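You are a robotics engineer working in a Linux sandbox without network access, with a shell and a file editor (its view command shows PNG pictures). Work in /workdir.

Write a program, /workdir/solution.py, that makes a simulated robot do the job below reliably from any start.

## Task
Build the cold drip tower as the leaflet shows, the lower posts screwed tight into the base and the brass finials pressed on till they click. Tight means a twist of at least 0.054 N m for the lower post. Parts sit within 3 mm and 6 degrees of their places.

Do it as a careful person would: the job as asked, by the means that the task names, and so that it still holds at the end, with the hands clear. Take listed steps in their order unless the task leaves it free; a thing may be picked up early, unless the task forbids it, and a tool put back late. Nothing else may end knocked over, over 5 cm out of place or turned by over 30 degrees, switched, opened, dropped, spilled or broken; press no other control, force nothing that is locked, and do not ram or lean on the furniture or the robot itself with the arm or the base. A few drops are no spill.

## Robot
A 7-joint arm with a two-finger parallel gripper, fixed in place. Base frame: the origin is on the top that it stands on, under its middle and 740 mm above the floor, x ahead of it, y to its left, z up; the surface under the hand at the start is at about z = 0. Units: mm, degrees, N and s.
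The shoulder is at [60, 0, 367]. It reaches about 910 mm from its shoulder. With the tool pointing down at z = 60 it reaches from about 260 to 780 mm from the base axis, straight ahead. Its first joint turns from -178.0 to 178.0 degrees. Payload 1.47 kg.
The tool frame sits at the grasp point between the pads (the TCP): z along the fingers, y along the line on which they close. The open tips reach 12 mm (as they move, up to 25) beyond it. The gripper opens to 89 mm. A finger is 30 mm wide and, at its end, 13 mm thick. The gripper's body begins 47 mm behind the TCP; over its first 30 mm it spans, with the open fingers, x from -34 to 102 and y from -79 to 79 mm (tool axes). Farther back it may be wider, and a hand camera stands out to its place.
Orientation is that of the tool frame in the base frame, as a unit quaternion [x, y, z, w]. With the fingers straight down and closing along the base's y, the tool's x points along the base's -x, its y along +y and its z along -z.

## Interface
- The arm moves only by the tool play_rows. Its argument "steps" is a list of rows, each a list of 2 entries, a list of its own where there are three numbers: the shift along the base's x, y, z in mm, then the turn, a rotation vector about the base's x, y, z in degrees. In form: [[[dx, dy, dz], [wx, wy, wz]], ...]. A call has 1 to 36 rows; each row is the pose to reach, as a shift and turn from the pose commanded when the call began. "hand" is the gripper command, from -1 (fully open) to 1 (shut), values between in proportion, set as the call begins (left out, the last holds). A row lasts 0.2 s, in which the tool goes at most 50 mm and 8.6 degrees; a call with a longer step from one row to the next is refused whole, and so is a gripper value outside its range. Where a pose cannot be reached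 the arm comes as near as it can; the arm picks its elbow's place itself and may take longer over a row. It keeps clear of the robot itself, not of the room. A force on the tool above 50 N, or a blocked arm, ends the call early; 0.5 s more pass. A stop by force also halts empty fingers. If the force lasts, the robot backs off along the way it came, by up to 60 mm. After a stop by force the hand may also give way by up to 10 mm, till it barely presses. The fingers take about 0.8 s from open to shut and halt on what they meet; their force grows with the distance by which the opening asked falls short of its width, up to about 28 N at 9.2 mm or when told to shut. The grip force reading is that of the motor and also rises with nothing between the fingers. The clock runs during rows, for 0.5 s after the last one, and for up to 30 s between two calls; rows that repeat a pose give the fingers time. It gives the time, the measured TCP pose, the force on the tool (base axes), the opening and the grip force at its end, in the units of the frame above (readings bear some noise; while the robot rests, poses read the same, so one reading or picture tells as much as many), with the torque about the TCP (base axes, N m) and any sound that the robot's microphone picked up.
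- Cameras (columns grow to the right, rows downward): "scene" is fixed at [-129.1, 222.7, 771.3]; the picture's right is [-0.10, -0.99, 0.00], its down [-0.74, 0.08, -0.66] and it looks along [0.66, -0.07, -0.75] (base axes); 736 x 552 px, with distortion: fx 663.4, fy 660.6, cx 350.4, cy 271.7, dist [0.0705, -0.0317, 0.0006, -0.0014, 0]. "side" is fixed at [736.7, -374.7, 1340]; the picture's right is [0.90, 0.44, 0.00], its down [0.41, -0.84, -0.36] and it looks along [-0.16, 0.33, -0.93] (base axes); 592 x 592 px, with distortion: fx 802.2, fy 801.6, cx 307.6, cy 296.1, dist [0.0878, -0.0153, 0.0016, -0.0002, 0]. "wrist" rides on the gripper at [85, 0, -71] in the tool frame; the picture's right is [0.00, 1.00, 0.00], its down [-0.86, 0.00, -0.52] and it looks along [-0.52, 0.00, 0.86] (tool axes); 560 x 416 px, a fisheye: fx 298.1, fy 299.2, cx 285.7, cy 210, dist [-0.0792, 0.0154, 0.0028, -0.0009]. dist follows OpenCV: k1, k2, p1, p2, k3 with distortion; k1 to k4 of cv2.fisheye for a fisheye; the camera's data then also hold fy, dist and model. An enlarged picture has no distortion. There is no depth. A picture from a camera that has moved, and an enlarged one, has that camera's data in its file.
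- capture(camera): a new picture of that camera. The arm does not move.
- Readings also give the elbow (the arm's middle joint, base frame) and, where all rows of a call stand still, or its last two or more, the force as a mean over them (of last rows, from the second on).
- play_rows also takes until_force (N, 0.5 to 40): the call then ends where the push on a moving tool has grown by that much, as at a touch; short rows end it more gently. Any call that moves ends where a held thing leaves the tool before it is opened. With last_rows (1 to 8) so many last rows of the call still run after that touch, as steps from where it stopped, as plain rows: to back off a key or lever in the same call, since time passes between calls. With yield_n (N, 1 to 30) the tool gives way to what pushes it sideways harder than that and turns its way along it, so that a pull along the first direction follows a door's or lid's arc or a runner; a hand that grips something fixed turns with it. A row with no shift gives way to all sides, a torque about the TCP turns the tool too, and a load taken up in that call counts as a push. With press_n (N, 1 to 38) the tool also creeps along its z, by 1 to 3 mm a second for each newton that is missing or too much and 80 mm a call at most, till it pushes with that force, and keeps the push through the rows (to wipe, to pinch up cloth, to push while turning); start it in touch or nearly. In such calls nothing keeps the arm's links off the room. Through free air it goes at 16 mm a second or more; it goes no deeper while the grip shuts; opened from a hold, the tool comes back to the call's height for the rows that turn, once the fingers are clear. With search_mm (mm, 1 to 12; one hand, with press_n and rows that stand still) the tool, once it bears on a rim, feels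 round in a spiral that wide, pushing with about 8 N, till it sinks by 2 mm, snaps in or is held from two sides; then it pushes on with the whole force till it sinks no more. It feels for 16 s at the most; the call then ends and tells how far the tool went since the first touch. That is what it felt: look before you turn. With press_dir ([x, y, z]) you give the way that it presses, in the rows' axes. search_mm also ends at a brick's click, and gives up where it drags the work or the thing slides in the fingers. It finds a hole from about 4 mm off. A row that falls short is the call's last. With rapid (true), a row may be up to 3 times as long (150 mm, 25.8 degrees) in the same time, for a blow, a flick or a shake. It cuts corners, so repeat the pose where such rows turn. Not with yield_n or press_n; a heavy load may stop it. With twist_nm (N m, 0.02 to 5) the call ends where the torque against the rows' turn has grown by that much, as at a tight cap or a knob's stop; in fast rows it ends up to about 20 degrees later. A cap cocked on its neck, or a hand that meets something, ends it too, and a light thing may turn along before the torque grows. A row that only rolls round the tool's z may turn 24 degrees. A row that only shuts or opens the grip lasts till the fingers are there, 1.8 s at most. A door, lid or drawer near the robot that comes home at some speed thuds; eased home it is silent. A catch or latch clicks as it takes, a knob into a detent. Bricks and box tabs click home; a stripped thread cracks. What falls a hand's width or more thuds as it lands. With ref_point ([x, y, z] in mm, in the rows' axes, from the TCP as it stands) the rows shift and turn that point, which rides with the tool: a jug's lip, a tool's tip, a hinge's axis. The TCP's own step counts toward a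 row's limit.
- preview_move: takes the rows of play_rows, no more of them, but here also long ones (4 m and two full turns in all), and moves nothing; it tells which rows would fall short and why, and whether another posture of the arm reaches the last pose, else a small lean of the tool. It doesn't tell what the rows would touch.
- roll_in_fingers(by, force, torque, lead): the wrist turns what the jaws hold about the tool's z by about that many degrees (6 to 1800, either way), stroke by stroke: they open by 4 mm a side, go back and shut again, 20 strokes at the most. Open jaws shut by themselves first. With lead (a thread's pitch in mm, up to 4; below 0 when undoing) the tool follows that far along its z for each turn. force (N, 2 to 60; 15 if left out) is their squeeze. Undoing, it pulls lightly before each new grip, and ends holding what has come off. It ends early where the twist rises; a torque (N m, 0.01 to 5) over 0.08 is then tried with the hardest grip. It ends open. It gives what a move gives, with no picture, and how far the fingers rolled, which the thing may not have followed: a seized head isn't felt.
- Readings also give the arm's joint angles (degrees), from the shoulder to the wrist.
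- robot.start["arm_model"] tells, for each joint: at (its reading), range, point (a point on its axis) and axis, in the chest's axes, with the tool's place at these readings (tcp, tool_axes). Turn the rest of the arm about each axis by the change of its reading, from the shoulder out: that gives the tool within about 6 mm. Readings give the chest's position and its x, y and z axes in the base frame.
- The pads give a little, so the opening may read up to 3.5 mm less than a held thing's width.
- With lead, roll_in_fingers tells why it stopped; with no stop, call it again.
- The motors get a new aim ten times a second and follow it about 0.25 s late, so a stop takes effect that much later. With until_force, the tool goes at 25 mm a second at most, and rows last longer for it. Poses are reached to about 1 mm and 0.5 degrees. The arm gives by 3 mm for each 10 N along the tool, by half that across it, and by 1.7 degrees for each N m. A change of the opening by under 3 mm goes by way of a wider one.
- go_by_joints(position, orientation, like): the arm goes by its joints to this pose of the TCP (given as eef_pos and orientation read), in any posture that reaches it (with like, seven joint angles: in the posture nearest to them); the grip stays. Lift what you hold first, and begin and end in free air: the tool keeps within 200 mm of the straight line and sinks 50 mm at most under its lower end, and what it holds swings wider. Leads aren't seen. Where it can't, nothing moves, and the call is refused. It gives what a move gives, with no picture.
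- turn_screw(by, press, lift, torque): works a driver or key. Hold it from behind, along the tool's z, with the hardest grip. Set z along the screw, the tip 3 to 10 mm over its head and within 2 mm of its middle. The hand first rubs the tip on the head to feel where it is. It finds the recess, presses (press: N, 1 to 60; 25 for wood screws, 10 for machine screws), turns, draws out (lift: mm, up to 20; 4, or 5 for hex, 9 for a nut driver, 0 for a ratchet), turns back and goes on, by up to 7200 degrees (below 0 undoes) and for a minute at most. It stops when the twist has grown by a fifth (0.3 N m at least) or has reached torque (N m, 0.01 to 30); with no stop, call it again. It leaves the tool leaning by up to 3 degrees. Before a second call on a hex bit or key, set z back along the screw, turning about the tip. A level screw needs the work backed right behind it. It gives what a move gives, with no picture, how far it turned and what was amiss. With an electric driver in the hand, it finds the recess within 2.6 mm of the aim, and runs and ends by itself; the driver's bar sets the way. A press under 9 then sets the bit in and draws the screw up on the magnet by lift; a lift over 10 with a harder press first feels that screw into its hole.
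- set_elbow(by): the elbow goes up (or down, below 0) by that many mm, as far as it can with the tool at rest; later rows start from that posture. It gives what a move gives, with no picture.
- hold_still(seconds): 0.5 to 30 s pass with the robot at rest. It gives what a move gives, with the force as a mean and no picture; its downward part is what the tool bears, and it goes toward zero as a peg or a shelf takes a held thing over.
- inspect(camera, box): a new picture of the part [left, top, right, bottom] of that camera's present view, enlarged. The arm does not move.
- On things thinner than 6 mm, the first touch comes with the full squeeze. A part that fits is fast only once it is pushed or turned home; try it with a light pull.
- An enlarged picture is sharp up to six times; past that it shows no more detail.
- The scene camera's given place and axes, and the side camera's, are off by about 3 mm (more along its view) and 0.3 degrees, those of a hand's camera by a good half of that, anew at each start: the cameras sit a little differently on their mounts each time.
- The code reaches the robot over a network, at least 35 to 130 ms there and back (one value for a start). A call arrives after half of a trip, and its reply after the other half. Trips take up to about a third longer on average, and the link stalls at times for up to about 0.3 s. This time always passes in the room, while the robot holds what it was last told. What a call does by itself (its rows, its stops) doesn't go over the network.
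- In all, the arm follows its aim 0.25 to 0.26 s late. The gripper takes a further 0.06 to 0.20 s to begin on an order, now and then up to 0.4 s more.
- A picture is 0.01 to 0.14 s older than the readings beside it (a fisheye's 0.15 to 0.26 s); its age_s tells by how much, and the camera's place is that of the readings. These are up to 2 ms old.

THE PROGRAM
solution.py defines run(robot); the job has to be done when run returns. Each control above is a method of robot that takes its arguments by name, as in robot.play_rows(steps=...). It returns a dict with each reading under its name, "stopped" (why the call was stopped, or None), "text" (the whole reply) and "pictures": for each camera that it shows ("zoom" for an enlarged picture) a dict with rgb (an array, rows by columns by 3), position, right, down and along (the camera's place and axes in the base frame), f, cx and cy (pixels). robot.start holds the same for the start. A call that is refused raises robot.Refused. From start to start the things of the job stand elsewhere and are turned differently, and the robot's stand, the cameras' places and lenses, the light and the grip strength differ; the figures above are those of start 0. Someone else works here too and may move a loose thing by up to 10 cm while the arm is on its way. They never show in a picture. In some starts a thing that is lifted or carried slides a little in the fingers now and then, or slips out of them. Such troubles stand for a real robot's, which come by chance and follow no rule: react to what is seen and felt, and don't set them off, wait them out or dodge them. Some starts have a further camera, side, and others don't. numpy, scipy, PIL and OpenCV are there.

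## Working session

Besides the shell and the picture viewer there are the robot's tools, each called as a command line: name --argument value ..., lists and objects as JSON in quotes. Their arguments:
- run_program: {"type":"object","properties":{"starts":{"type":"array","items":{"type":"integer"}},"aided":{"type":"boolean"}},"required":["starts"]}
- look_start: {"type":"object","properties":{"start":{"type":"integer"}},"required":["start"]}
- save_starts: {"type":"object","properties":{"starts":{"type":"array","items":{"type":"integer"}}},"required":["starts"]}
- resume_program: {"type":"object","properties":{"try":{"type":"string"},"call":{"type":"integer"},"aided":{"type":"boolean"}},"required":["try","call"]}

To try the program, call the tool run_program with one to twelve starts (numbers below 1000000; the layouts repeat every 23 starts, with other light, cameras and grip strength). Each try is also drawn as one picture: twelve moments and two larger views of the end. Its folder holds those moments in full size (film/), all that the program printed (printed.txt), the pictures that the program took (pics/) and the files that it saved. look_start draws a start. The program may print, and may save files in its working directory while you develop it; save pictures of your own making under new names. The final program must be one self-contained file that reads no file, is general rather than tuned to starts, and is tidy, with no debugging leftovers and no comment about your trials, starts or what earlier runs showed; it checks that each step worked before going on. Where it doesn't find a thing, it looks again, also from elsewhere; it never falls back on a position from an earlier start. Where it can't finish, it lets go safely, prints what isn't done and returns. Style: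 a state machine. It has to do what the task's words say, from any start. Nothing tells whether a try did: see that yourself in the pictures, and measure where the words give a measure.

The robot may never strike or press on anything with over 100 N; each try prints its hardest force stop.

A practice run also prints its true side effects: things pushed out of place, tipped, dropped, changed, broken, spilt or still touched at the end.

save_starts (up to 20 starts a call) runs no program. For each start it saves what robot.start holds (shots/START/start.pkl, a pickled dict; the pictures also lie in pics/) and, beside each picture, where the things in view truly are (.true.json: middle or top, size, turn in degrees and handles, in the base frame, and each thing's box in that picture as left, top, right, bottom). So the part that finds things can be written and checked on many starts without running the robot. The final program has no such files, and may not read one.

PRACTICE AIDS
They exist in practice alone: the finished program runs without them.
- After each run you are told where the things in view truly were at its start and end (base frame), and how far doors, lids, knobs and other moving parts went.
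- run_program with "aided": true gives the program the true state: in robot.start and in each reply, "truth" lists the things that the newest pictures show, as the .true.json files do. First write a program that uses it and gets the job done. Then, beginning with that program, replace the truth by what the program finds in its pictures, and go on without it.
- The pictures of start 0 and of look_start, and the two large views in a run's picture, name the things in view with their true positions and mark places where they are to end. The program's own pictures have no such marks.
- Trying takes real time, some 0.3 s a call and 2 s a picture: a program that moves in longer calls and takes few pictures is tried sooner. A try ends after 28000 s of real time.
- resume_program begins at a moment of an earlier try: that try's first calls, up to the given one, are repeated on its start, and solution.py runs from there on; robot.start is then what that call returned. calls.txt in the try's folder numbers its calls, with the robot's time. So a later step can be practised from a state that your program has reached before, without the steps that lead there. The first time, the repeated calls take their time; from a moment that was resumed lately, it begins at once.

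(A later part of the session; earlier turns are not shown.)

```bash
cd /workdir && sed -n 1,330p src/2_vision.py
```

```text
# ------------------------------------------------------------------------------------------------
# Vision
# ------------------------------------------------------------------------------------------------


def ramp(values, low, high):
    return np.clip((values - low) / (high - low), 0, 1)


def sample(image, pixels):
    """The image's values at the pixels (rows of points), and zero outside it."""
    pixels = np.clip(pixels, -9, 9999).astype(np.float32)
    return cv2.remap(image, pixels[..., 0], pixels[..., 1], cv2.INTER_LINEAR)


def fill(image, pixels, value):
    hull = cv2.convexHull((8 * pixels + 0.5).astype(np.int32).reshape(-1, 2))
    cv2.fillConvexPoly(image, hull, value, cv2.LINE_8, 3)


def grown(mask, radius):
    return cv2.dilate(mask, cv2.getStructuringElement(cv2.MORPH_ELLIPSE, (2 * radius + 1,) * 2))


def silhouette(body, view, size=None, zoom=1, offset=0):
    """An image of the body with 1 + its material in each pixel, and 0 round it."""
    image = np.zeros(size or view.size, np.uint8)
    pixels, depths = view.project(transform(body.pose, body.shape.circles))
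    pixels, depths = pixels * zoom + offset, depths.mean(1)
    for i, material in sorted(body.shape.bands, key=lambda band: -depths[band[0]] - depths[band[0] + 1]):
        fill(image, pixels[i:i + 2], 1 + material)
    if body.shape in (WIDE, NARROW):
        fill(image, 0.4 * (pixels[0] + pixels[-2]) + 0.2 * pixels[[0, -2]].mean((0, 1)), 0)
    return image


class Lens:
    """What is learnt about a camera: how it sits on its mount, and the board's colour in it."""

    def __init__(self):
        self.mount, self.board_colour = np.eye(4), None


class View:
    """An enlarged picture, which has no distortion."""

    def __init__(self, picture, lens, tool=None, opening=None):
        self.image = cv2.GaussianBlur(picture["rgb"].astype(np.float32), (0, 0), 0.8)
        self.size = self.image.shape[:2]
        self.focal, self.middle = picture["f"], np.array([picture["cx"], picture["cy"]])
        self.lens, self.given = lens, shift(picture["position"])
        left, _, right = np.linalg.svd(np.column_stack([picture[k] for k in ("right", "down", "along")]))
        self.given[:3, :3] = left @ right
        fingers = np.zeros(self.size, np.uint8)
        for side in (1, -1) if tool is not None else ():
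            lever = [0, side * (opening / 2 + 36), fingertip(opening) - 60]
            corners = np.r_[finger_corners(opening, side), [lever + 9 * X, lever - 9 * X]]
            fill(fingers, self.project(transform(tool, corners))[0], 1)
        self.free = 1 - grown(fingers, int(self.focal / 100) + 1).astype(np.float32)

    @property
    def camera(self):
        return self.given @ self.lens.mount

    @property
    def eye(self):
        return self.camera[:3, 3]

    def project(self, points):
        """The pixels and the depths of the points."""
        camera = self.camera
        local = (points - camera[:3, 3]) @ camera[:3, :3]
        return self.focal * local[..., :2] / np.maximum(local[..., 2:], 1) + self.middle, local[..., 2]

    def at(self, image, points):
        return sample(image, self.project(points)[0])

    def pixel_size(self, point):
        return max(self.project(point)[1], 1) / self.focal

    def shows(self, body):
        """The share of the body that is in the picture and not behind the fingers."""
        return self.at(self.free, transform(body.pose, body.shape.skin[None, :, :3])).mean()

    def tints(self):
        """How much lighter, redder and yellower than the board each pixel is, as logarithms."""
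        red, green, blue = cv2.split(np.log((self.image + 3) / (self.lens.board_colour + 3)).astype("f"))
        return green, red - green, green - blue

    def paleness(self):
        """How much each pixel looks like paper or cloth, with what is printed on it."""
        _, warm, yellow = self.tints()
        pale = ramp(-warm - 0.5 * yellow, 0.03, 0.12) * self.free
        return cv2.morphologyEx(pale, cv2.MORPH_CLOSE, np.ones((int(self.focal / 24) * 2 + 1,) * 2))

    def materials(self):
        """How much each pixel looks like brass, walnut, glass, and steel or ceramic."""
        light, warm, yellow = self.tints()
        brass = ramp(yellow - 0.9 * warm, 0.15, 0.27) * ramp(warm, -0.16, -0.08) * ramp(yellow, 0.05, 0.2)
        tinted = ramp(yellow - 1.8 * warm, 0.05, 0.13)
        glass = ramp(-warm, 0.04, 0.1) * tinted * (1 - brass) * ramp(light, -1.3, -0.9)
        pale = ramp(-warm, 0.05, 0.1) * (1 - tinted) * ramp(yellow - 1.8 * warm, -0.16, -0.08)
        coarse = cv2.resize(self.image[..., 1], None, fx=120 / self.focal, fy=120 / self.focal)
        around = cv2.resize(cv2.medianBlur(coarse.astype(np.uint8), 17), self.size[::-1]) + 3.0
        reddish = 1.5 * warm - yellow - 0.15 * light + 0.4 * np.log(around / (self.image[..., 1] + 3)).clip(0)
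        walnut = ramp(reddish, 0.17, 0.27) * ramp(-light, 0.1, 0.3) * (1 - np.maximum(pale, brass + glass))
        walnut = walnut.astype("f")
        return cv2.merge([brass, walnut, glass, pale]) * self.free[..., None]


Edges = namedtuple("Edges", "points slopes offsets strengths pixel")


def find_edges(view, body, others, reach):
    """The picture's strongest edges across each visible point of the body's contour.

    offsets are in pixels; slopes tell how many pixels the contour moves as its point moves.
    """
    camera, eye, pixel = view.camera, view.eye, view.pixel_size(body.centre)
    points, directions = body.shape.contour(body.local(eye), 5 * pixel)
    points, directions = transform(body.pose, points), directions @ body.pose[:3, :3].T
    seen = view.at(view.free, points[None])[0] > 0.99
    sight = unit(body.centre - eye)
    for other in others:
        in_line = norm(np.cross(other.centre - eye, sight)) < other.shape.size + body.shape.size
        if in_line and other is not body and getattr(other.shape, "material", GLASS) != GLASS:
            seen &= ~other.shape.hides(other.local(points - 0.5 * sight), other.local(eye))
    if seen.sum() < 12:
        return None
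    points, directions = points[seen], directions[seen]
    pixels, depths = view.project(points)
    along = unit(view.project(points + 0.1 * directions)[0] - pixels)
    across = along[:, ::-1] * [1, -1]
    slopes = np.c_[view.focal * across, -np.sum(across * (pixels - view.middle), 1)] / depths[:, None]
    steps = np.arange(-int(reach / pixel) - 4, int(reach / pixel) + 5)
    lines = pixels[:, None] + steps[:, None] * across[:, None]
    profile = sum(sample(view.image, lines + aside * along[:, None]) for aside in (-1.5, 0, 1.5)) / 3
    change = norm(profile[:, 2:] - profile[:, :-2], axis=2)
    before, peak, after = change[:, :-2], change[:, 1:-1], change[:, 2:]
    contrast = np.where((peak > before) & (peak >= after), peak, 0) / (profile[:, 2:-2].mean(2) + 25)
    offsets = steps[2:-2] + np.clip(0.5 * (before - after) / np.minimum(before - 2 * peak + after, -1e-6), -1, 1)
    best = np.argsort(-contrast, 1)[:, :6]
    contrast, offsets = np.take_along_axis(contrast, best, 1), np.take_along_axis(offsets, best, 1)
    return Edges(points, slopes @ camera[:3, :3].T, offsets, contrast ** 2 / (contrast ** 2 + 0.06 ** 2), pixel)


def edge_score(body, views, others=()):
    """The share of the body's contour that lies on edges of the pictures."""
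    shares, counts = [0], [1e-9]
    for edges in filter(None, (find_edges(view, body, others, 1) for view in views)):
        slack = np.hypot(0.9, 0.3 / edges.pixel)
        shares.append(np.max(edges.strengths * np.exp(-0.5 * (edges.offsets / slack) ** 2), 1).mean())
        counts.append(len(edges.points) * edges.pixel)
    return np.average(shares, weights=counts)


def slide(body, views, others, reach):
    """Shifts the body, by reach at most along each of its axes, to where most edges lie under it."""
    offsets = lattice(*[np.linspace(-r, r, 2 * int(r / (1 + r / 12)) + 1) for r in reach]).reshape(-1, 3)
    offsets, votes = offsets @ body.pose[:3, :3].T, 0
    for edges in filter(None, (find_edges(view, body, others, 0.8 * max(reach)) for view in views)):
        span = np.arange(-40, 41) * max(reach) / 40 / edges.pixel
        misses = (edges.offsets[..., None] - span) / np.hypot(0.8, 0.5 / edges.pixel)
        table = np.max(edges.strengths[..., None] * np.exp(-0.5 * misses ** 2), 1).astype("f")
        columns = (edges.slopes @ offsets.T) / span[41] + 40
        rows = np.broadcast_to(np.arange(len(table))[:, None], columns.shape)
        votes = votes + edges.pixel * sample(table, np.stack([columns, rows], -1)).sum(0)
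    body.pose = shift(offsets[np.argmax(votes - 1e-3 * norm(offsets, axis=1))]) @ body.pose


def fit(body, views, spread, others=(), reaches=(3, 1.5, 0.8), axes=None, lens=None):
    """Moves the body till its contour lies on the pictures' edges.

    spread is how far it may be off, along and about the axes (its own, if none are given).
    With a lens, that camera's place on its mount is fitted along with the body.
    """
    axes = (body.pose if axes is None else axes)[:3, :3]
    stiffness = 1 / np.r_[spread, [2, 2, 2, 0.2, 0.2, 0.2] if lens else [1e-4] * 6] ** 2
    total = np.r_[np.zeros(6), twist(np.eye(4), lens.mount) if lens else np.zeros(6)]
    for reach in reaches:
        found = []
        for view in views:
            edges = find_edges(view, body, others, 1.5 * reach)
            if edges:
                columns = [sign * np.c_[edges.slopes @ base,
                                        np.radians(np.cross(edges.points - pivot, edges.slopes)) @ base]
                           for sign, pivot, base in ((1, body.centre, axes), (-1, view.eye, view.camera[:3, :3]))]
                trust = min(1, 40 / len(edges.points)) / (0.35 ** 2 + (0.2 / edges.pixel) ** 2)
                found.append((edges, np.hstack(columns), trust))
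        change = np.zeros(12)
        for k in range(8):
            matrix, pull = np.diag(stiffness), -stiffness * total
            for edges, slopes, trust in found:
                width = max(0.7, 0.5 * 0.85 ** k * reach / edges.pixel)
                votes = edges.strengths * np.exp(-0.5 * ((edges.offsets - (slopes @ change)[:, None]) / width) ** 2)
                weights = trust / (votes.sum(1) + 0.15)
                matrix = matrix + slopes.T @ (slopes * (weights * votes.sum(1))[:, None])
                pull = pull + slopes.T @ (weights * np.sum(votes * edges.offsets, 1))
            change = np.linalg.solve(matrix, pull)
        total += change
        middle = shift(body.shape.height / 2 * Z)
        body.pose = twisted(body.pose @ middle, np.r_[axes @ change[:3], axes @ change[3:6]]) @ inv(middle)
        if lens:
            lens.mount = twisted(np.eye(4), total[6:])


def align_holes(body, views):
    """Turns a base or shelf about its axis till its three holes lie on those in the pictures."""
    eye = views[0].eye
    if body.shape is not BASE and body.local(eye)[2] < 0:
        body.pose = body.pose @ shift(body.shape.height * Z) @ turn(Y, 180)
    poses = body.pose @ turn(Z, np.arange(-60, 60, 1.0))
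    inner, outer = (transform(poses, (body.shape.holes[:3, None] + radius * circle(12)).reshape(-1, 3))
                    for radius in (2.5, 6))
    contrast = 0
    for view in views:
        steps = np.log((view.at(view.image, inner) + 10) / (view.at(view.image, outer) + 10))
        contrast = contrast + np.sum(np.minimum(norm(steps, axis=2), 0.6) * (view.at(view.free, outer) > 0.99), 1)
    body.pose = poses[np.argmax(contrast)]


def leaning_axes(axis, lean, count):
    """Directions all round the axis, leaning from it by that angle."""
    across = np.eye(3)[np.argmin(np.abs(axis))]
    spokes = circle(count) @ frame(0 * Z, axis, across)[:3, :3].T
    return list(np.cos(np.radians(lean)) * axis + np.sin(np.radians(lean)) * spokes)


ALL_AXES = [Z, -Z] + [axis for lean in range(18, 180, 18)
                      for axis in leaning_axes(Z, lean, 2 + int(16 * np.sin(np.radians(lean))))]
Match = namedtuple("Match", "score body")
FAIR, GOOD = 0.5, 0.68
CLOSE_SCORE = {BRASS: 0.45, WALNUT: 0.45, GLASS: 0.33, PALE: 0.45}  # least edge scores in a close view


def best_of(matches):
    return max(matches, key=lambda match: match.score, default=Match(0, None))


class Finder:
    """Looks for parts in several views at once, by the colours that no known thing accounts for."""

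    def __init__(self, views, scene, known):
        self.views, self.scene, self.known = views, scene, []
        self.evidence = [view.materials() for view in views]
        self.valid = [cv2.merge([view.free] * 3 + [view.free * scene.wood_mask(view)]) for view in views]
        for body in known:
            self.account_for(body)

    def account_for(self, body):
        self.known.append(body)
        for view, evidence, valid in zip(self.views, self.evidence, self.valid):
            if view.shows(body) > 0:
                margin = 1 + int(1.5 / view.pixel_size(body.centre))
                covered = grown(silhouette(body, view), margin) > 0
                in_front = evidence[covered]
                in_front[:, body.shape.materials] = 0
                valid[covered] *= in_front

    def seeds(self, shape, region, count):
        """The places in the region where most of the shape's materials gather in all views."""
        step = np.clip(shape.radius / 2.5, 4, 10)
        grid = lattice(*[np.arange(low, high, step) for low, high in np.transpose(region)])
        points = transform(self.scene.base.pose, grid.reshape(len(grid), -1, 3))
        votes, seen = 0, 0
        for view, evidence, valid in zip(self.views, self.evidence, self.valid):
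            votes = votes + view.at((evidence * valid)[..., shape.materials].max(2), points)
            seen = seen + view.at(np.maximum(valid[..., shape.material], 0.5 * view.free), points)
        share = ramp(votes / np.maximum(seen, 1.8), 0.5, 0.9).ravel()
        points = points.reshape(-1, 3)
        lit = np.flatnonzero(share)
        share[lit] *= clearance(np.c_[points[lit], 0 * lit][:, None], self.scene.fixtures) > 1
        blur = np.array([shape.radius, shape.radius, shape.height / 2]) / step / 1.8
        share = ndimage.gaussian_filter(share.reshape(grid.shape[:3]), blur, mode="constant").ravel()
        for _ in range(count):
            best = np.argmax(share)
            if share[best] < 0.1:
                break
            yield points[best]
            share[norm((points - points[best]) * [1, 1, 0.4], axis=1) < 1.3 * shape.radius + 12] = 0

    def sweep(self, shape, centre, axes, reach):
        """For each axis, the body within reach of the centre whose silhouettes suit the colours best."""
        scale = min(shape.size / (12 if len(axes) > 20 else 20), shape.radius / 3)
        half, play = int(1.3 * shape.size / scale) + 3, int(1.5 * reach / scale) + 1
        span = np.arange(fft.next_fast_len(2 * (half + play) + 1, real=True)) - half - play
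        offsets = lattice(*[np.linspace(-reach, reach, 15)] * 3).reshape(225, 15, 3)
        bodies = [posed(shape, centre, axis) for axis in axes]
        scores, count = np.zeros((len(axes), 225, 15), "f"), 1e-6
        for view, evidence, valid in zip(self.views, self.evidence, self.valid):
            if view.shows(bodies[0]) < 0.3:
                continue
            middle, zoom = view.project(centre)[0], view.pixel_size(centre) / scale
            pixels = lattice(span, span)[..., ::-1] / zoom + middle
            patch = (0.3 + (sample(evidence, pixels) - 0.3) * sample(valid, pixels))[..., shape.materials]
            labels = np.array([silhouette(body, view, (2 * half + 1,) * 2, zoom, half - zoom * middle)
                               for body in bodies])
            rims = np.array([(grown(label, 2) > 0) & (label == 0) for label in labels])
            area = np.count_nonzero(labels, axis=(1, 2), keepdims=True).astype("f")
            layers = [(patch[..., i], (labels == 1 + m) / area) for i, m in enumerate(shape.materials)]
            layers.append((patch.max(2), rims / -rims.sum((1, 2), "f", keepdims=True)))
            spectrum = sum(fft.rfft2(layer) * fft.rfft2(kernels, layer.shape).conj() for layer, kernels in layers)
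            places = (view.project(centre + offsets)[0] - middle) * zoom + play
            scores += [sample(fits, places) for fits in fft.irfft2(spectrum, patch.shape[:2])]
            count += 1
        matches = [Match(score.max() / count, posed(shape, centre + offsets.reshape(-1, 3)[score.argmax()], axis))
                   for score, axis in zip(scores, axes)]
        return sorted(matches, key=lambda match: -match.score)

    def colour_score(self, body):
        """How much more of the body's materials there is inside its silhouettes than round them."""
        shape, sums = body.shape, np.zeros(5)
        for view, evidence, valid in zip(self.views, self.evidence, self.valid):
            if view.shows(body) > 0:
                pixel = view.pixel_size(body.centre)
                labels = silhouette(body, view)
                inside = np.nonzero(labels)
                own = (*inside, labels[inside] - 1)
                rim = grown(labels, 1 + int(3.5 / pixel)) > 0
                rim = (*np.nonzero(rim & (grown(labels, int(1 / pixel)) == 0)), shape.material)
                sums += pixel ** 2 * np.array([evidence[own] @ valid[own], valid[own].sum(), len(own[0]),
                                               evidence[rim] @ valid[rim], valid[rim].sum()])
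        return sums[0] / max(sums[1], 0.5 * sums[2], 1) - sums[3] / max(sums[4], 1)

    def gap_under(self, body):
        return clearance(body.skin, self.scene.supports + self.known)

    def judge(self, body):
        """The body's score: by its colours and edges, less where it floats or sinks into something."""
        body.views, gap = [view for view in self.views if view.shows(body) > 0.3], self.gap_under(body)
```

```bash
cd /workdir && sed -n 331,601p src/2_vision.py
```

```text
        score = 0.4 * self.colour_score(body) + 0.6 * edge_score(body, body.views, self.known)
        score += 0.08 * (body.shape.material == GLASS)
        return Match(score - 0.03 * max(0, -gap - 1.5) - 0.08 * ramp(gap, 3, 9), body)

    def refine(self, body, leeway):
        """The body set exactly, with its axis turned by about leeway at most, and its score."""
        shape, matches = body.shape, []
        for lean in (9, 5) if leeway > 5 else ():
            axes = [body.axis] + leaning_axes(body.axis, lean, 6)
            body = self.sweep(shape, body.centre, axes, shape.size / 5)[0].body
        body = self.sweep(shape, body.centre, [body.axis], max(4, shape.size / 8))[0].body
        views = [view for view in self.views if view.shows(body) > 0.3]
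        across = max(3, shape.radius / 12)
        reach = (across, across, max(5, shape.size / 3.5))
        for _ in range(2 if views else 0):
            slide(body, views, self.known, reach)
            if len(shape.holes):
                fit(body, views, [2, 2, 2, leeway, leeway, 1], self.known, (3, 1.5))
                align_holes(body, views)
            fit(body, views, [2, 2, 2, leeway, leeway, 3], self.known, (3, 1.5, 0.8)[leeway < 1:])
            matches.append(self.judge(body))
            gap = self.gap_under(body)
            if not 2 < abs(gap) < 15:
                break
            sight = np.mean([unit(view.eye - body.centre) for view in views], 0)
            body, reach = Body(shape, shift(-gap * sight / sight[2]) @ body.pose), (2, 2, 2)
        return best_of(matches)

    def sees(self, body, view):
        """Whether the body is in the view, and not behind the tower."""
        points = body.skin[::5, :3]
        hidden = [other.shape.hides(other.local(points), other.local(view.eye)) for other in self.scene.placed.values()]
        return view.shows(body) > 0.7 and np.mean(np.any(hidden, 0)) < 0.3

    def confirms(self, body):
        """Whether the body is where it was thought to be; if so, its pose is set afresh."""
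        score, fresh = self.refine(body, leeway_of(body))
        if score > FAIR and norm(fresh.centre - body.centre) < 5:
            body.pose, body.views = fresh.pose, fresh.views
        return body.pose is fresh.pose

    def standing(self, shape, seed):
        """The shape's best poses near the seed on its foot or on its head. The first is likelier."""
        matches = []
        for score, body in self.sweep(shape, seed, [Z, -Z], 0.7 * shape.size):
            if score > 0.3 and (body.axis[2] > 0 or not len(shape.holes)):
                level = self.refine(body, 0.1)
                if not level.body:
                    continue
                askew = Body(shape, level.body.pose)
                fit(askew, level.body.views, [2, 2, 2, 5, 5, 1], self.known)
                matches += [Match(level.score + 0.02 + 0.01 * body.axis[2], level.body), self.judge(askew)]
        return matches

    def lying(self, shape, seed):
        """The shape's best poses near the seed on its side."""
        matches = self.sweep(shape, seed, leaning_axes(Z, shape.resting_lean, 30), 0.7 * shape.size)
        other_way = next(m for m in matches if angle_between(m.body.axis, matches[0].body.axis) > 60)
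        return [self.refine(body, 4) for score, body in (matches[0], other_way) if score > 0.35]

    def leaning(self, shape, seed):
        """The shape's best poses near the seed, whichever way it points."""
        matches, tried = [], []
        for score, body in self.sweep(shape, seed, ALL_AXES, 0.7 * shape.size):
            if score > 0.35 and len(tried) < 4 and all(angle_between(body.axis, a) > 40 for a in tried):
                tried.append(body.axis)
                matches.append(self.refine(body, 10))
        return matches

    def find(self, shapes, region):
        """As many of the shapes as can be found in the region, which is measured from the base."""
        wanted, found = Counter(shapes), []

        def accept(body):
            wanted[body.shape] -= 1
            found.append(body)
            self.account_for(body)

        for group in ((WIDE, NARROW), (GROUNDS, WATER, CARAFE), (LOWER, UPPER), (LID,),
                      (SPREADER, FILTER), (VALVE,), (FINIAL,)):
            doubtful, count = [], sum(wanted[shape] for shape in group)
            for seed in self.seeds(group[0], region, count + 5) if count else ():
                here = []
                for poses in (self.standing, self.lying, self.leaning):
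                    here += [match for shape in group if wanted[shape] for match in poses(shape, seed)]
                    if best_of(here).score > GOOD:
                        accept(best_of(here).body)
                        break
                else:
                    doubtful += here
            for score, body in sorted(doubtful, key=lambda match: -match.score):
                if score > FAIR and wanted[body.shape] and self.judge(body).score > FAIR:
                    accept(body)
        return found


def leeway_of(body):
    """How far a body's axis may be off: hardly at all where it stands on a flat end."""
    return 0.1 if abs(body.axis[2]) > 0.9998 else 4


def still_there(body, view, others):
    """Whether a close view shows the body where it was seen before; if so, its pose is set afresh."""
    leeway, fresh = leeway_of(body), Body(body.shape, body.pose)
    fit(fresh, [view], [1.5, 1.5, 1.5, leeway, leeway, 1], others)
    if edge_score(fresh, [view], others) < CLOSE_SCORE[body.shape.material]:
        return False
    body.views.append(view)
    fit(fresh, body.views, [2, 2, 2, leeway, leeway, 1], others, (1.5, 0.8))
    body.pose = fresh.pose
    return edge_score(fresh, [view], others) > 0.8 * CLOSE_SCORE[body.shape.material]


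def find_held(shape, expected, tool, view, others):
    """The part in the fingers: about as expected, or else slid and swung between the pads."""
    body = Body(shape, expected)
    sight = frame(body.centre, body.centre - view.eye, tool[:3, 1])
    fit(body, [view], [0.7, 0.7, 1.5, 0.2, 0.3, 0.2], others, (2, 1.2, 0.8), sight)
    matches = [Match(edge_score(body, [view], others) + 0.08, body)]
    body.pose = shift(-transform(inv(sight), body.centre)[2] * sight[:3, 2]) @ body.pose
    pads = tool @ shift(12 * Z)
    for slide, swing in itertools.product((0, 4, 9), (0, -8, 8, -18, 18)):
        body = Body(shape, shift(-slide * Z) @ pads @ turn(Y, swing) @ inv(pads) @ expected)
        fit(body, [view], [3, 0.3, 3, 0.5, 6, 1.5], others, (4, 2, 0.8), tool)
        matches.append(Match(edge_score(body, [view], others), body))
    return best_of(matches)


def is_seated(body, views, others):
    """Whether the views show the body in the seat where it was left; if so, its pose is set afresh."""
    fresh = Body(body.shape, body.pose)
    fit(fresh, views, [0.5, 0.5, 0.7, 0.4, 0.4, 0.5], others, (1.5, 0.8))
    seated = (edge_score(fresh, views, others) > CLOSE_SCORE[body.shape.material]
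              and norm(fresh.centre - body.centre) < 2.2)
    if seated:
        body.pose = fresh.pose
    return seated


def measure_base(scene, close, wide):
    """The base's exact pose, or None. The camera's place on its mount is fitted along with it."""
    rough, lens = scene.base, close[0].lens
    centre = Finder(close, scene, []).sweep(BASE, rough.centre, [Z], 35)[0].body.centre
    base = Body(BASE, shift(centre - rough.centre) @ rough.pose)
    fit(base, close, [6, 6, 6, 0.1, 0.1, 1], (), (8, 4, 2))
    align_holes(base, close)
    fit(base, close + wide, [3, 3, 3, 0.1, 0.1, 2], (), (3, 2, 1.2, 0.8, 0.8), lens=lens)
    return base if edge_score(base, close) > FAIR else None


def find_board(views):
    """The base's rough pose, from the row of three dark discs on the pale board, and its score."""
    step, origin = 6, np.array([-400.0, -1000.0, 30.0])
    ground = origin + step * lattice(range(270), range(334), [0])[:, :, 0]
    total, count = 0, 1e-6
    for view in views:
        red, green, blue = cv2.split(view.at(view.image, ground) + 3)
        wooden = ramp(red / blue, 1.15, 1.3) * (red > green) * view.at(view.free, ground)
        usual = np.sum(green * wooden) / (wooden.sum() + 1)
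        total, count = total + wooden * np.log(green / (usual + 1)), count + wooden
    shade = (total / np.maximum(count, 1)).astype("f")
    places = step * lattice(range(-74, 75), range(-74, 75), [0])[:, :, 0]
    best = Match(-1, None)
    for angle in range(-180, 180, 2):
        local = (places @ turn(Z, angle)[:3, :3])[..., :2]
        board = np.all((local > BOARD[0, :2]) & (local < [BOARD[1, 0], 150]), -1)
        discs = np.min([norm(local - at, axis=-1) for at in [(0, 0)] + SHELF_OFFSETS], 0) < 73
        kernel = (board & ~discs) / np.sum(board & ~discs) - discs / discs.sum()
        scores = cv2.filter2D(shade, -1, kernel.astype("f"), borderType=cv2.BORDER_CONSTANT)
        if scores.max() > best.score:
            foot = ground.reshape(-1, 3)[np.argmax(scores)] - 18 * Z
            best = Match(scores.max(), Body(BASE, shift(foot) @ turn(Z, angle)))
    return best


def board_colour(views, base):
    points = transform(base.pose, lattice(*[np.linspace(*span, 50) for span in BOARD.T[:2]], [0])[:, :, 0])
    return np.median(np.concatenate([v.at(v.image, points)[v.at(v.free, points) > 0.99] for v in views]), 0)


def find_leaflet(views, base):
    """The pose of the middle of the leaflet's lower edge: x along that edge, z up the sheet."""
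    papers = [view.paleness() for view in views]
    best = np.array([-170.0, 290, 0])
    for reach, inset in (([130, 70, 20], 16), ([30, 14, 4], 7), ([8, 4, 1], 3)):
        trials = best + reach * lattice(*[np.linspace(-1, 1, 11)] * 3).reshape(-1, 3)
        poses = (base.pose @ shift(trials * [1, 1, 0] + (TABLE[1, 2] + 5) * Z) @ turn(Z, trials[:, 2])
                 @ turn(X, -LEAFLET_LEAN))
        score = 0
        for sign in (1, -1):
            half, low = LEAFLET_WIDTH / 2 - sign * inset, sign * inset
            border = np.r_[np.linspace([-half, 0, low], [half, 0, low], 30),
                           lattice([-half, half], [0], np.linspace(low, 150, 8)).reshape(-1, 3)]
            points = transform(poses, border)
            score = score + sign * sum(view.at(paper, points).sum(1) for view, paper in zip(views, papers))
        best = trials[np.argmax(score)]
    return poses[np.argmax(score)]


def find_cloth(views, base, leaflet):
    """Balls that fill the heap of pale cloth on the table."""
    step = 6
    ground = lattice(np.arange(BOARD[0, 0], TABLE[1, 0], step), np.arange(BOARD[0, 1], TABLE[1, 1], step),
                     [TABLE[1, 2] + 4])[:, :, 0]
    points = transform(base.pose, ground)
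    pale, seen = 0, 1e-6
    for view in views:
        pale = pale + view.at(view.paleness(), points)
        seen = seen + view.at(view.free, points)
    beside = np.abs(transform(inv(leaflet), points)[..., 0]) > LEAFLET_WIDTH / 2 + 30
    cloth = beside & (pale / seen > 0.7) & (ground[..., 1] > BOARD[1, 1])
    depth = step * ndimage.distance_transform_edt(cloth | beside & (seen < 0.5) & (ground[..., 1] > 330))
    wide = ndimage.binary_propagation(depth > 45, mask=depth > 16)
    depth, balls = depth * (wide & cloth), []
    while depth.max() > 0:
        radius, centre = depth.max(), points.reshape(-1, 3)[np.argmax(depth)]
        balls.append(Body(Block((0, 0, 0), radius), shift(centre + radius / 4 * Z)))
        depth[norm(points - centre, axis=-1) + depth < radius + 14] = 0
    return balls


class Scene:
    """What is known about the table: the fixed things, the loose parts and the tower so far."""

    def __init__(self, base, leaflet=None, cloth=()):
        at = base.pose
        self.base, self.cloth, self.loose, self.placed = base, list(cloth), [], {}
        self.doubted = []  # parts that are kept clear of until they have been looked for
        self.shunned = []  # spots to which the robot would not take its wrist
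        self.table, self.board = box(at, TABLE), box(at, BOARD)
        holders = [holder(at, *measures) for measures in HOLDERS]
        self.supports = [base, self.table, self.board, *holders, *[box(at, rail) for rail in RAILS]]
        self.fixtures = [*self.supports, box(at, WALL), box(at, WALL_SHELF), *STAND, *cloth]
        self.unseen = leaflet is None
        if self.unseen:
            self.leaflet = box(at, UNSEEN_BACK)
            self.fixtures.append(box(at, UNSEEN_FRONT))
        else:
            self.leaflet = box(leaflet, [(-LEAFLET_WIDTH / 2, 0, -5), (LEAFLET_WIDTH / 2, 60, LEAFLET_HEIGHT)])
        self.fixtures.append(self.leaflet)
        self.inlays = [base, *holders[:6], holder(at @ shift(10.5 * Z), 0, 0, 29, 0, 0.5, PALE),
                       *[holder(at @ shift(19.5 * Z), x, y, 6.3, 4.3, 0.5, BRASS) for x, y, _ in CORNERS]]

    def parts(self, *left_out):
        return [body for body in self.loose + list(self.placed.values()) if body not in left_out]

    def obstacles(self, *left_out):
        return self.fixtures + self.doubted + self.shunned + self.parts(*left_out)

    def doubt(self, body):
        self.loose.remove(body)
        self.doubted.append(body)

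    def tower_height(self):
        tops = [self.base.local(body.centre)[2] + body.shape.height / 2 for body in self.placed.values()]
        return max(tops, default=0)

    def wood_mask(self, view):
        """1 where the view has bare wood behind the parts, so that pale ones stand out."""
        signs = lattice([-1, 1], [-1, 1], [-1, 1]).reshape(-1, 3)
        table, pale = np.zeros(view.size, np.uint8), np.zeros(view.size, np.uint8)
        for block in [self.table, self.leaflet, STAND[0], *self.cloth]:
            half = block.shape.half + block.shape.rounding * 0.8
            corners = transform(block.pose, signs * half)
            lines = np.linspace(corners[:, None], corners[None], 24).reshape(-1, 3)
            pixels, depths = view.project(lines)
            if np.any(depths > 60):
                fill(table if block is self.table else pale, pixels[depths > 60], 1)
        return 1 - grown(np.maximum(1 - table, pale), 3)
```

```bash
cd /workdir && ls runs | tail -20; ls runs/027_start48 | tail -20; cat dev/data.py; cat dev/pics.py; cat dev/ed.py; cat dev/show.py; ls dev; nproc; free -g
```

```text
021_start21
023_start6
024_start0
024_start10
024_start11
024_start17
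024_start19
024_start2
024_start20
024_start4
025_start0
025_start11
026_start0
026_start25
026_start27
026_start29
027_start33
027_start48
027_start50
027_start52
477_scene.dat
477_verify.pkl
481_approach.pkl
481_still_there.dat
484_approach.pkl
484_still_there.dat
492_carry.pkl
492_held.dat
499_is_seated.dat
499_scene.dat
499_verify.pkl
503_review.pkl
506_review.pkl
509_review.pkl
512_review.pkl
calls.txt
film.png
log.txt
printed.txt
solution.py
import sys,glob,pickle,time; sys.path.insert(0,'/workdir/dev')
from sol import *
from geo import load,tile,start
np.set_printoptions(precision=2,suppress=True,linewidth=170)
NAMES={'upper post':UPPER,'lower post':LOWER,'wide holed shelf':WIDE,'narrow holed shelf':NARROW,'small glass carafe':CARAFE,'grounds glass':GROUNDS,'ceramic filter':FILTER,'drip spreader':SPREADER,'brass drip valve':VALVE,'water glass':WATER,'walnut tower lid':LID,'brass finial':FINIAL,'drip tower base':BASE}
def toolof(st):
    T=shift(st['eef_pos']); T[:3,:3]=Rotation.from_quat(st['orientation']).as_matrix(); return T
def viewof(d,lens): return View(d['pic'],lens,toolof(d['state']),d['state']['opening'])
OLD={int(r.split('start')[1]):r for r in glob.glob('/workdir/runs/009*')+glob.glob('/workdir/runs/010*')}
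def old(s):
    D=[load(f'{OLD[s]}/sv{i}.pkl') for i in range(6)]; T={}
    for d in D:
        for t in d['truth']: T[(t['name'],round(t['centre'][0]/9),round(t['centre'][1]/9))]=t
    T=list(T.values()); a=[t for t in T if t['name']=='wide holed shelf'][0]['yaw']
    lens=Lens(); V=[viewof(d,lens) for d in D]; B=turn(Z,a)@shift([540,21,12])
    P=transform(B,lattice(np.arange(-370,380,10),np.arange(-90,215,10),[0])[:,:,0])
    lens.board_colour=np.median(np.concatenate([v.at(v.image,P)[v.at(v.free,P)>.99] for v in V]),0)
    return V,B,T
def colour(m): return np.clip(m@np.array([[0,200,255],[30,30,180],[200,200,0],[255,255,255.]]),0,255).astype(np.uint8)
def draw(v,bodies,k=1,col=(0,0,255)):
    im=cv2.resize(np.clip(v.image[...,::-1],0,255).astype(np.uint8),None,fx=k,fy=k,interpolation=cv2.INTER_CUBIC).copy()
    for b in bodies:
        if v.shows(b)==0: continue
        P,_=b.shape.contour(b.local(v.eye),4*v.pixel_size(b.centre)/k)
        for u in (v.project(transform(b.pose,P))[0]+.5)*k-.5:
            if np.all(np.abs(u)<5000): cv2.circle(im,(int(round(u[0]*16)),int(round(u[1]*16))),10,col,-1,cv2.LINE_AA,4)
    return im
def rd(f):
    d=pickle.load(open(f,'rb'))
    if d['pic']['rgb'].ndim<3: d['pic']['rgb']=cv2.imdecode(d['pic']['rgb'],cv2.IMREAD_COLOR)
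    return d
BYNAME={s.name:s for s in NAMES.values()}
def rundir(s,n=None):
    c=[r for r in sorted(glob.glob(f'/workdir/runs/*_start{s}')) if len(glob.glob(r+'/*_survey.pkl'))>=9 and (n is None or int(r.split('/')[-1][:3])==n)]
    return c[-1]
def scene_of(f):
    d=pickle.load(open(f,'rb')); lens=Lens(); lens.mount=d['mount']; lens.board_colour=d['colour']
    leaf=d['leaflet']@shift(-np.array([0,30,(LEAFLET_HEIGHT-5)/2]))
    sc=Scene(Body(BASE,d['base']),leaf,[Body(Block((0,0,0),r),p) for r,p in d['cloth']])
    sc.loose=[Body(BYNAME[n],p) for n,p in d['loose']]; sc.placed={i:Body(STEPS[i].shape,p) for i,p in d['placed'].items()}
    return sc,lens,d
def survey(s,n=None):
    r=rundir(s,n); sc,lens,d=scene_of(sorted(glob.glob(r+'/*scene.dat'))[0]); sc.loose=[]
    D=[rd(f) for f in sorted(glob.glob(r+'/*_survey.pkl'))[:9]]; V=[viewof(x,lens) for x in D]
    T={}
    for x in D:
        for t in x['truth'] or []: T[(t['name'],round(t['centre'][0]/9),round(t['centre'][1]/9))]=t
    return sc,V[:3],V[3:],list(T.values()),d
def redo(s,n=None):
    """survey with base, leaflet measured afresh by the present code"""
    import os
    sc,C,W,T,d=survey(s,n); lens=C[0].lens; f=f'/workdir/tmp/cache{s}_{rundir(s,n).split("/")[-1][:3]}.pkl'
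    if not os.path.exists(f):
        lens.mount=np.eye(4); a=round(twist(np.eye(4),sc.base.pose)[5]/45)*45
        b=measure_base(Scene(Body(BASE,turn(Z,a)@shift([545,18,12]))),C,W); lens.board_colour=board_colour(W,b); L=find_leaflet(W,b); K=find_cloth(W,b,L)
        pickle.dump((b.pose,L,[(c.shape.rounding,c.pose) for c in K],lens.mount,lens.board_colour),open(f,'wb'))
    B,L,K,lens.mount,lens.board_colour=pickle.load(open(f,'rb'))
    return Scene(Body(BASE,B),L,[Body(Block((0,0,0),r),p) for r,p in K]),C,W,T,d
def wire(im,v,b,k=1,col=(0,255,0)):
    S=lattice([-1,1],[-1,1],[-1,1]).reshape(-1,3); P=transform(b.pose,S*b.shape.half)
    for i in range(8):
        for j in range(i):
            if np.abs(S[i]-S[j]).sum()==2:
                u,z=v.project(np.linspace(P[i],P[j],150))
                for q in u[z>30]*k:
                    if np.all(np.abs(q)<3000): cv2.circle(im,(int(q[0]),int(q[1])),1,col,-1)
    return im
"""python dev/pics.py RUN first last [cols] [size]: the zoom pictures of these calls, with fitted contours"""
import sys; sys.path.insert(0,'/workdir/dev')
from data import *
r=glob.glob('/workdir/runs/'+sys.argv[1])[0]; a,b=int(sys.argv[2]),int(sys.argv[3]); S=int(sys.argv[5]) if len(sys.argv)>5 else 400
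num=lambda f:int(f.split('/')[-1].split('_')[0])
sc,lens,d=scene_of(sorted(glob.glob(r+'/*scene.dat'),key=num)[0]); ims=[]
for f in sorted(glob.glob(r+'/*.pkl'),key=num):
    k=num(f)
    if a<=k<=b:
        x=rd(f); v=viewof(x,lens); B=[]; im=None
        for g in glob.glob(r+'/%03d_*.dat'%k):
            if 'scene' not in g: t=pickle.load(open(g,'rb')); B.append(Body(BYNAME[t[0]],t[2]))
        im=cv2.resize(draw(v,B),(S,S*v.size[0]//v.size[1])); im=cv2.copyMakeBorder(im[:S],0,max(0,S-im.shape[0]),0,0,cv2.BORDER_CONSTANT)
        cv2.putText(im,f.split('/')[-1][:-4],(4,16),0,.55,(0,255,255),1); ims.append(im)
tile(ims,int(sys.argv[4]) if len(sys.argv)>4 else 4)
def sub(p,pairs):
    p='/workdir/'+p; s=open(p).read()
    for a,b in pairs:
        assert s.count(a)==1,(p,a,s.count(a))
        s=s.replace(a,b)
    open(p,'w').write(s)
G,V,P,M='src/1_geometry.py','src/2_vision.py','src/3_planning.py','src/4_machine.py'
"""python dev/show.py RUN state[,state] [index...]: calls made in these states"""
import sys,re,glob
f=glob.glob(f'/workdir/runs/{sys.argv[1]}')[0]+'/log.txt'; S=sys.argv[2].split(','); I=sys.argv[3:]; on=False
for l in open(f):
    l=l.rstrip()
    if l[:1] not in ' S':
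        w=l.split(); on=(w[0] in S or S==['all']) and (not I or w[1] in I)
        if on: print(re.sub(r' real.*','',l))
    elif on and 'inspect' not in l:
        l=re.sub(r'; the commanded pose[^;]*','',l); l=l.replace('the force on the tool changed by as much as was asked','touch').replace('play_rows ','').replace("'steps': ",'n').replace("'until_force': ",'uf').replace('stopped in row','row').replace("'",'').replace(', ',',')
        l=re.sub(r'(\d\.\d\d)\d+',r'\1',l)
        if '-q' not in I: l=re.sub(r' q \[[^]]*\]','',l)
        print(l.strip()[:230])
build.sh
cal.py
core.py
data.py
e1.py
e2.py
e3.py
e4.py
ed.py
geo.py
h_ref.py
h_survey.py
harness.py
kin.py
kin0.py
mock.py
mont.py
pics.py
pre.py
shapes0.py
show.py
sol.py
t1.py
x2.py
x3.py
xlib.py
2
               total        used        free      shared  buff/cache   available
Mem:               3           0           2           0           0           3
Swap:              0           0           0
```

```bash
cd /workdir && cat dev/mock.py
```

```text
"""kinematic mock: python dev/mock.py [-v] starts"""
import sys; sys.path.insert(0,'/workdir/dev')
from data import *
import sol
VERB='-v' in sys.argv
class Fake:
    class Refused(Exception): pass
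    def __init__(s,st):
        s.q=np.array(st['joint angles'],float); s.T=link_poses(s.q)[-1]; s.o=88.9; s.t=0; s.calls=0; s.pics=0; s.swings=0; s.worst={}
        s.start=dict(st); s.start.update(s.reply())
    def reply(s,stopped=None,text=''):
        return {'eef_pos':s.T[:3,3],'orientation':Rotation.from_matrix(s.T[:3,:3]).as_quat(),'joint angles':s.q,'opening':s.o,'stopped':stopped,'text':text,'ft_force':[0,0,0],'torque':[0,0,0]}
    def check(s,Q,kind):
        b=s.b; tools=link_poses(Q)[-1]; held=b.arm.holds()
        obs=b.scene.obstacles(b.body if held or s.state in('grasp','screw','release','set_down') else None)
        g={'arm':clearance(arm_balls(Q),obs).min(),'hand':clearance(carried(tools,hand_balls(s.o)),obs).min()}
        if held and b.hold is not None and s.state=='carry': g['part']=clearance(carried(tools@b.hold,b.body.shape.skin),obs).min()
        for k,v in g.items():
            if v<{'arm':8,'hand':.5,'part':2}[k]: print('    ! %s gap %.1f in %s %s'%(k,v,s.state,kind))
        if not in_range(Q).all(): print('    ! joint range in',s.state,Q[~in_range(Q)][0].round())
    def play_rows(s,steps,hand=None,until_force=None,**k):
        s.calls+=1; assert len(steps)<=36; S=np.array(steps); d=np.diff(np.r_[np.zeros((1,2,3)),S],axis=0)
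        assert norm(d[:,0],axis=1).max()<=50 and norm(d[:,1],axis=1).max()<=8.6,(norm(d,axis=2).max(0))
        P=[twisted(s.T,x.ravel()) for x in S]; stopped=None; text=''; b=s.b
        if hand is not None: s.o=b.plan.grip.width if hand==1 else (1-hand)/2*88.9
        if until_force and b.arm.holds() and s.state in('seat','set_down','press'):
            z=b.place[2,3]; keep=[p for p in P if (p@b.hold)[2,3]>=z-.01]
            if len(keep)<len(P): p=P[len(keep)]; P=keep+[shift((z-(p@b.hold)[2,3])*Z)@p]; stopped='the force on the tool changed by as much as was asked'; text='heard: snap'
        Q=[s.q]
        for p in P:
            js=sol.JOINT_STEP; sol.JOINT_STEP=30; f=follow(Q[-1],p); sol.JOINT_STEP=js
            if f is None: Q=None; break
            Q.append(f[-1])
        Q=Q and np.array(Q)
        if Q is None: print('    ! unreachable rows in',s.state); return s.reply('the arm was blocked')
        s.check(Q,'rows'); s.q,s.T=Q[-1],P[-1]; s.t+=.2*len(P)+.6
        return s.reply(stopped,text)
    def go_by_joints(s,position,orientation,like):
        s.calls+=1; q=np.array(like); s.check(np.linspace(s.q,q,80),'joints'); s.t+=1+np.abs(q-s.q).max()/50
        if s.b.arm.holds(): s.swings+=1; print('    ~ swing with load',s.b.body.shape.name,s.q.round(),q.round(),s.T[:3,3].round(),np.round(position))
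        s.q=q; s.T=link_poses(q)[-1]; return s.reply()
    def roll_in_fingers(s,**k): s.o=22.7; s.t+=40; return s.reply(text='rose to the torque')
    def hold_still(s,**k): return s.reply()
def mock(sn,seed=None):
    sc,C,W,T,d=redo(sn); sc.loose=[Body(BYNAME[n],p) for n,p in pickle.load(open(f'/workdir/tmp/w{sn}.pkl','rb'))]
    st=pickle.load(open(f'/workdir/shots/{sn}/start.pkl','rb')); r=Fake(st); r.start=st; b=Builder(r); r.b=b; b.scene=sc
    r.q=np.array(d['posture'],float); r.T=link_poses(r.q)[-1]; b.arm.read(r.reply()); b.arm.aim=r.T
    def look(*a,**k): r.pics+=1; r.t+=1
    b.arm.look=look; b.take_stock=lambda *a,**k:None
    sol.still_there=lambda *a,**k:True; sol.is_seated=lambda *a,**k:True; sol.find_held=lambda shape,e,*a,**k:Match(1,Body(shape,e))
    state=b.choose; t0=time.process_time(); n=0; line=''
    while state:
        r.state=state.__name__; t=time.process_time()
        try: nxt=state()
        except Setback as e:
            print('    SETBACK',r.state,b.step.shape.name,e); n+=1; b.setbacks[b.index]+=1; nxt=b.recover if n<4 and '-s' not in sys.argv else None
        if r.state in('choose','make_way') and nxt and nxt.__name__=='approach':
            p=b.plan; msg='%s%s L%d c%.1f'%('ASIDE ' if b.aside else '',p.body.shape.name[:4],p.grip.lean,p.cost); line+=msg+'; '
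            if VERB: print(msg,'hold',p.hold[:3,3].round(),'tilt %.0f'%(angle_between(p.hover.tool[:3,2],-Z)),p.hover.posture.round(),'%.1fs'%(time.process_time()-t))
        state=nxt
    mock.b=b
    print(sn,line,'| placed',len(sc.placed),'sim %.0f calls %d pics %d cpu %.0f'%(r.t,r.calls,r.pics,time.process_time()-t0),flush=True)
if __name__=='__main__':
    for a in sys.argv[1:]:
        if a[0]!='-': mock(int(a))
```

```bash
cd /workdir && export OMP_NUM_THREADS=1; python dev/pics.py 027_start48 503 512 2 560; ls runs/027_start52 | tail; tail -30 runs/027_start52/log.txt | cut -c1-220
```

```text
469_carry.pkl
469_held.dat
476_is_seated.dat
476_scene.dat
476_verify.pkl
calls.txt
film.png
log.txt
printed.txt
solution.py
   471 1134 play_rows {'steps': 7, 'until_force': 4} [392.5, -363.9, 341.5] o 16.0 F [0.5, -0.5, -0.3] q [-16, -16, -40, 148, -51, 1, 37] stopped in row 7: the force on the tool changed by as much as was asked; the comma
release 17 lid real 1737
   472 1136 play_rows {'steps': 2, 'hand': 0.437570303712036} [391.6, -363.3, 341.4] o 24.8 F [-0.3, -0.3, 0.1] q [-16, -17, -40, 148, -52, 1, 37] 
   473 1137 play_rows {'steps': 5} [377.2, -347.5, 362.7] o 24.8 F [-0.1, -0.6, -0.7] q [-16, -26, -38, 151, -52, 8, 35] 
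   474 1139 play_rows {'steps': 5} [359.1, -329.5, 428.4] o 24.8 F [0.0, 0.2, 0.4] q [-14, -40, -34, 149, -45, 25, 29] 
verify 17 lid real 1741
   476 1140 inspect {'box': [223, 166, 344, 286]} [359.1, -329.7, 428.0] o 24.8 F [-0.1, -0.4, 0.0] q [-14, -40, -34, 149, -45, 25, 29] 
   @ is_seated lid True 0.88 [-0.2  0.3 -0.2  0.   0.1  0. ] [ 397.3 -366.7  310.4]
choose 17 lid real 1744
review None False real 1744
SETBACK review there is no clear way
recover None False real 1755
search None False real 1755
SETBACK search there is no clear way
recover None False real 1765
search None False real 1765
SETBACK search there is no clear way
recover None False real 1771
search None False real 1771
SETBACK search there is no clear way
recover None False real 1777
search None False real 1777
SETBACK search there is no clear way
recover None False real 1783
search None False real 1783
SETBACK search there is no clear way
recover None False real 1791
search None False real 1791
   @ found [] missing [] mount [ 0.78  0.98 -0.36  0.29 -0.02  0.1 ] base [ 397.   -366.56   11.65   -0.03   -0.02  -44.89]
give_up None False real 1791
```

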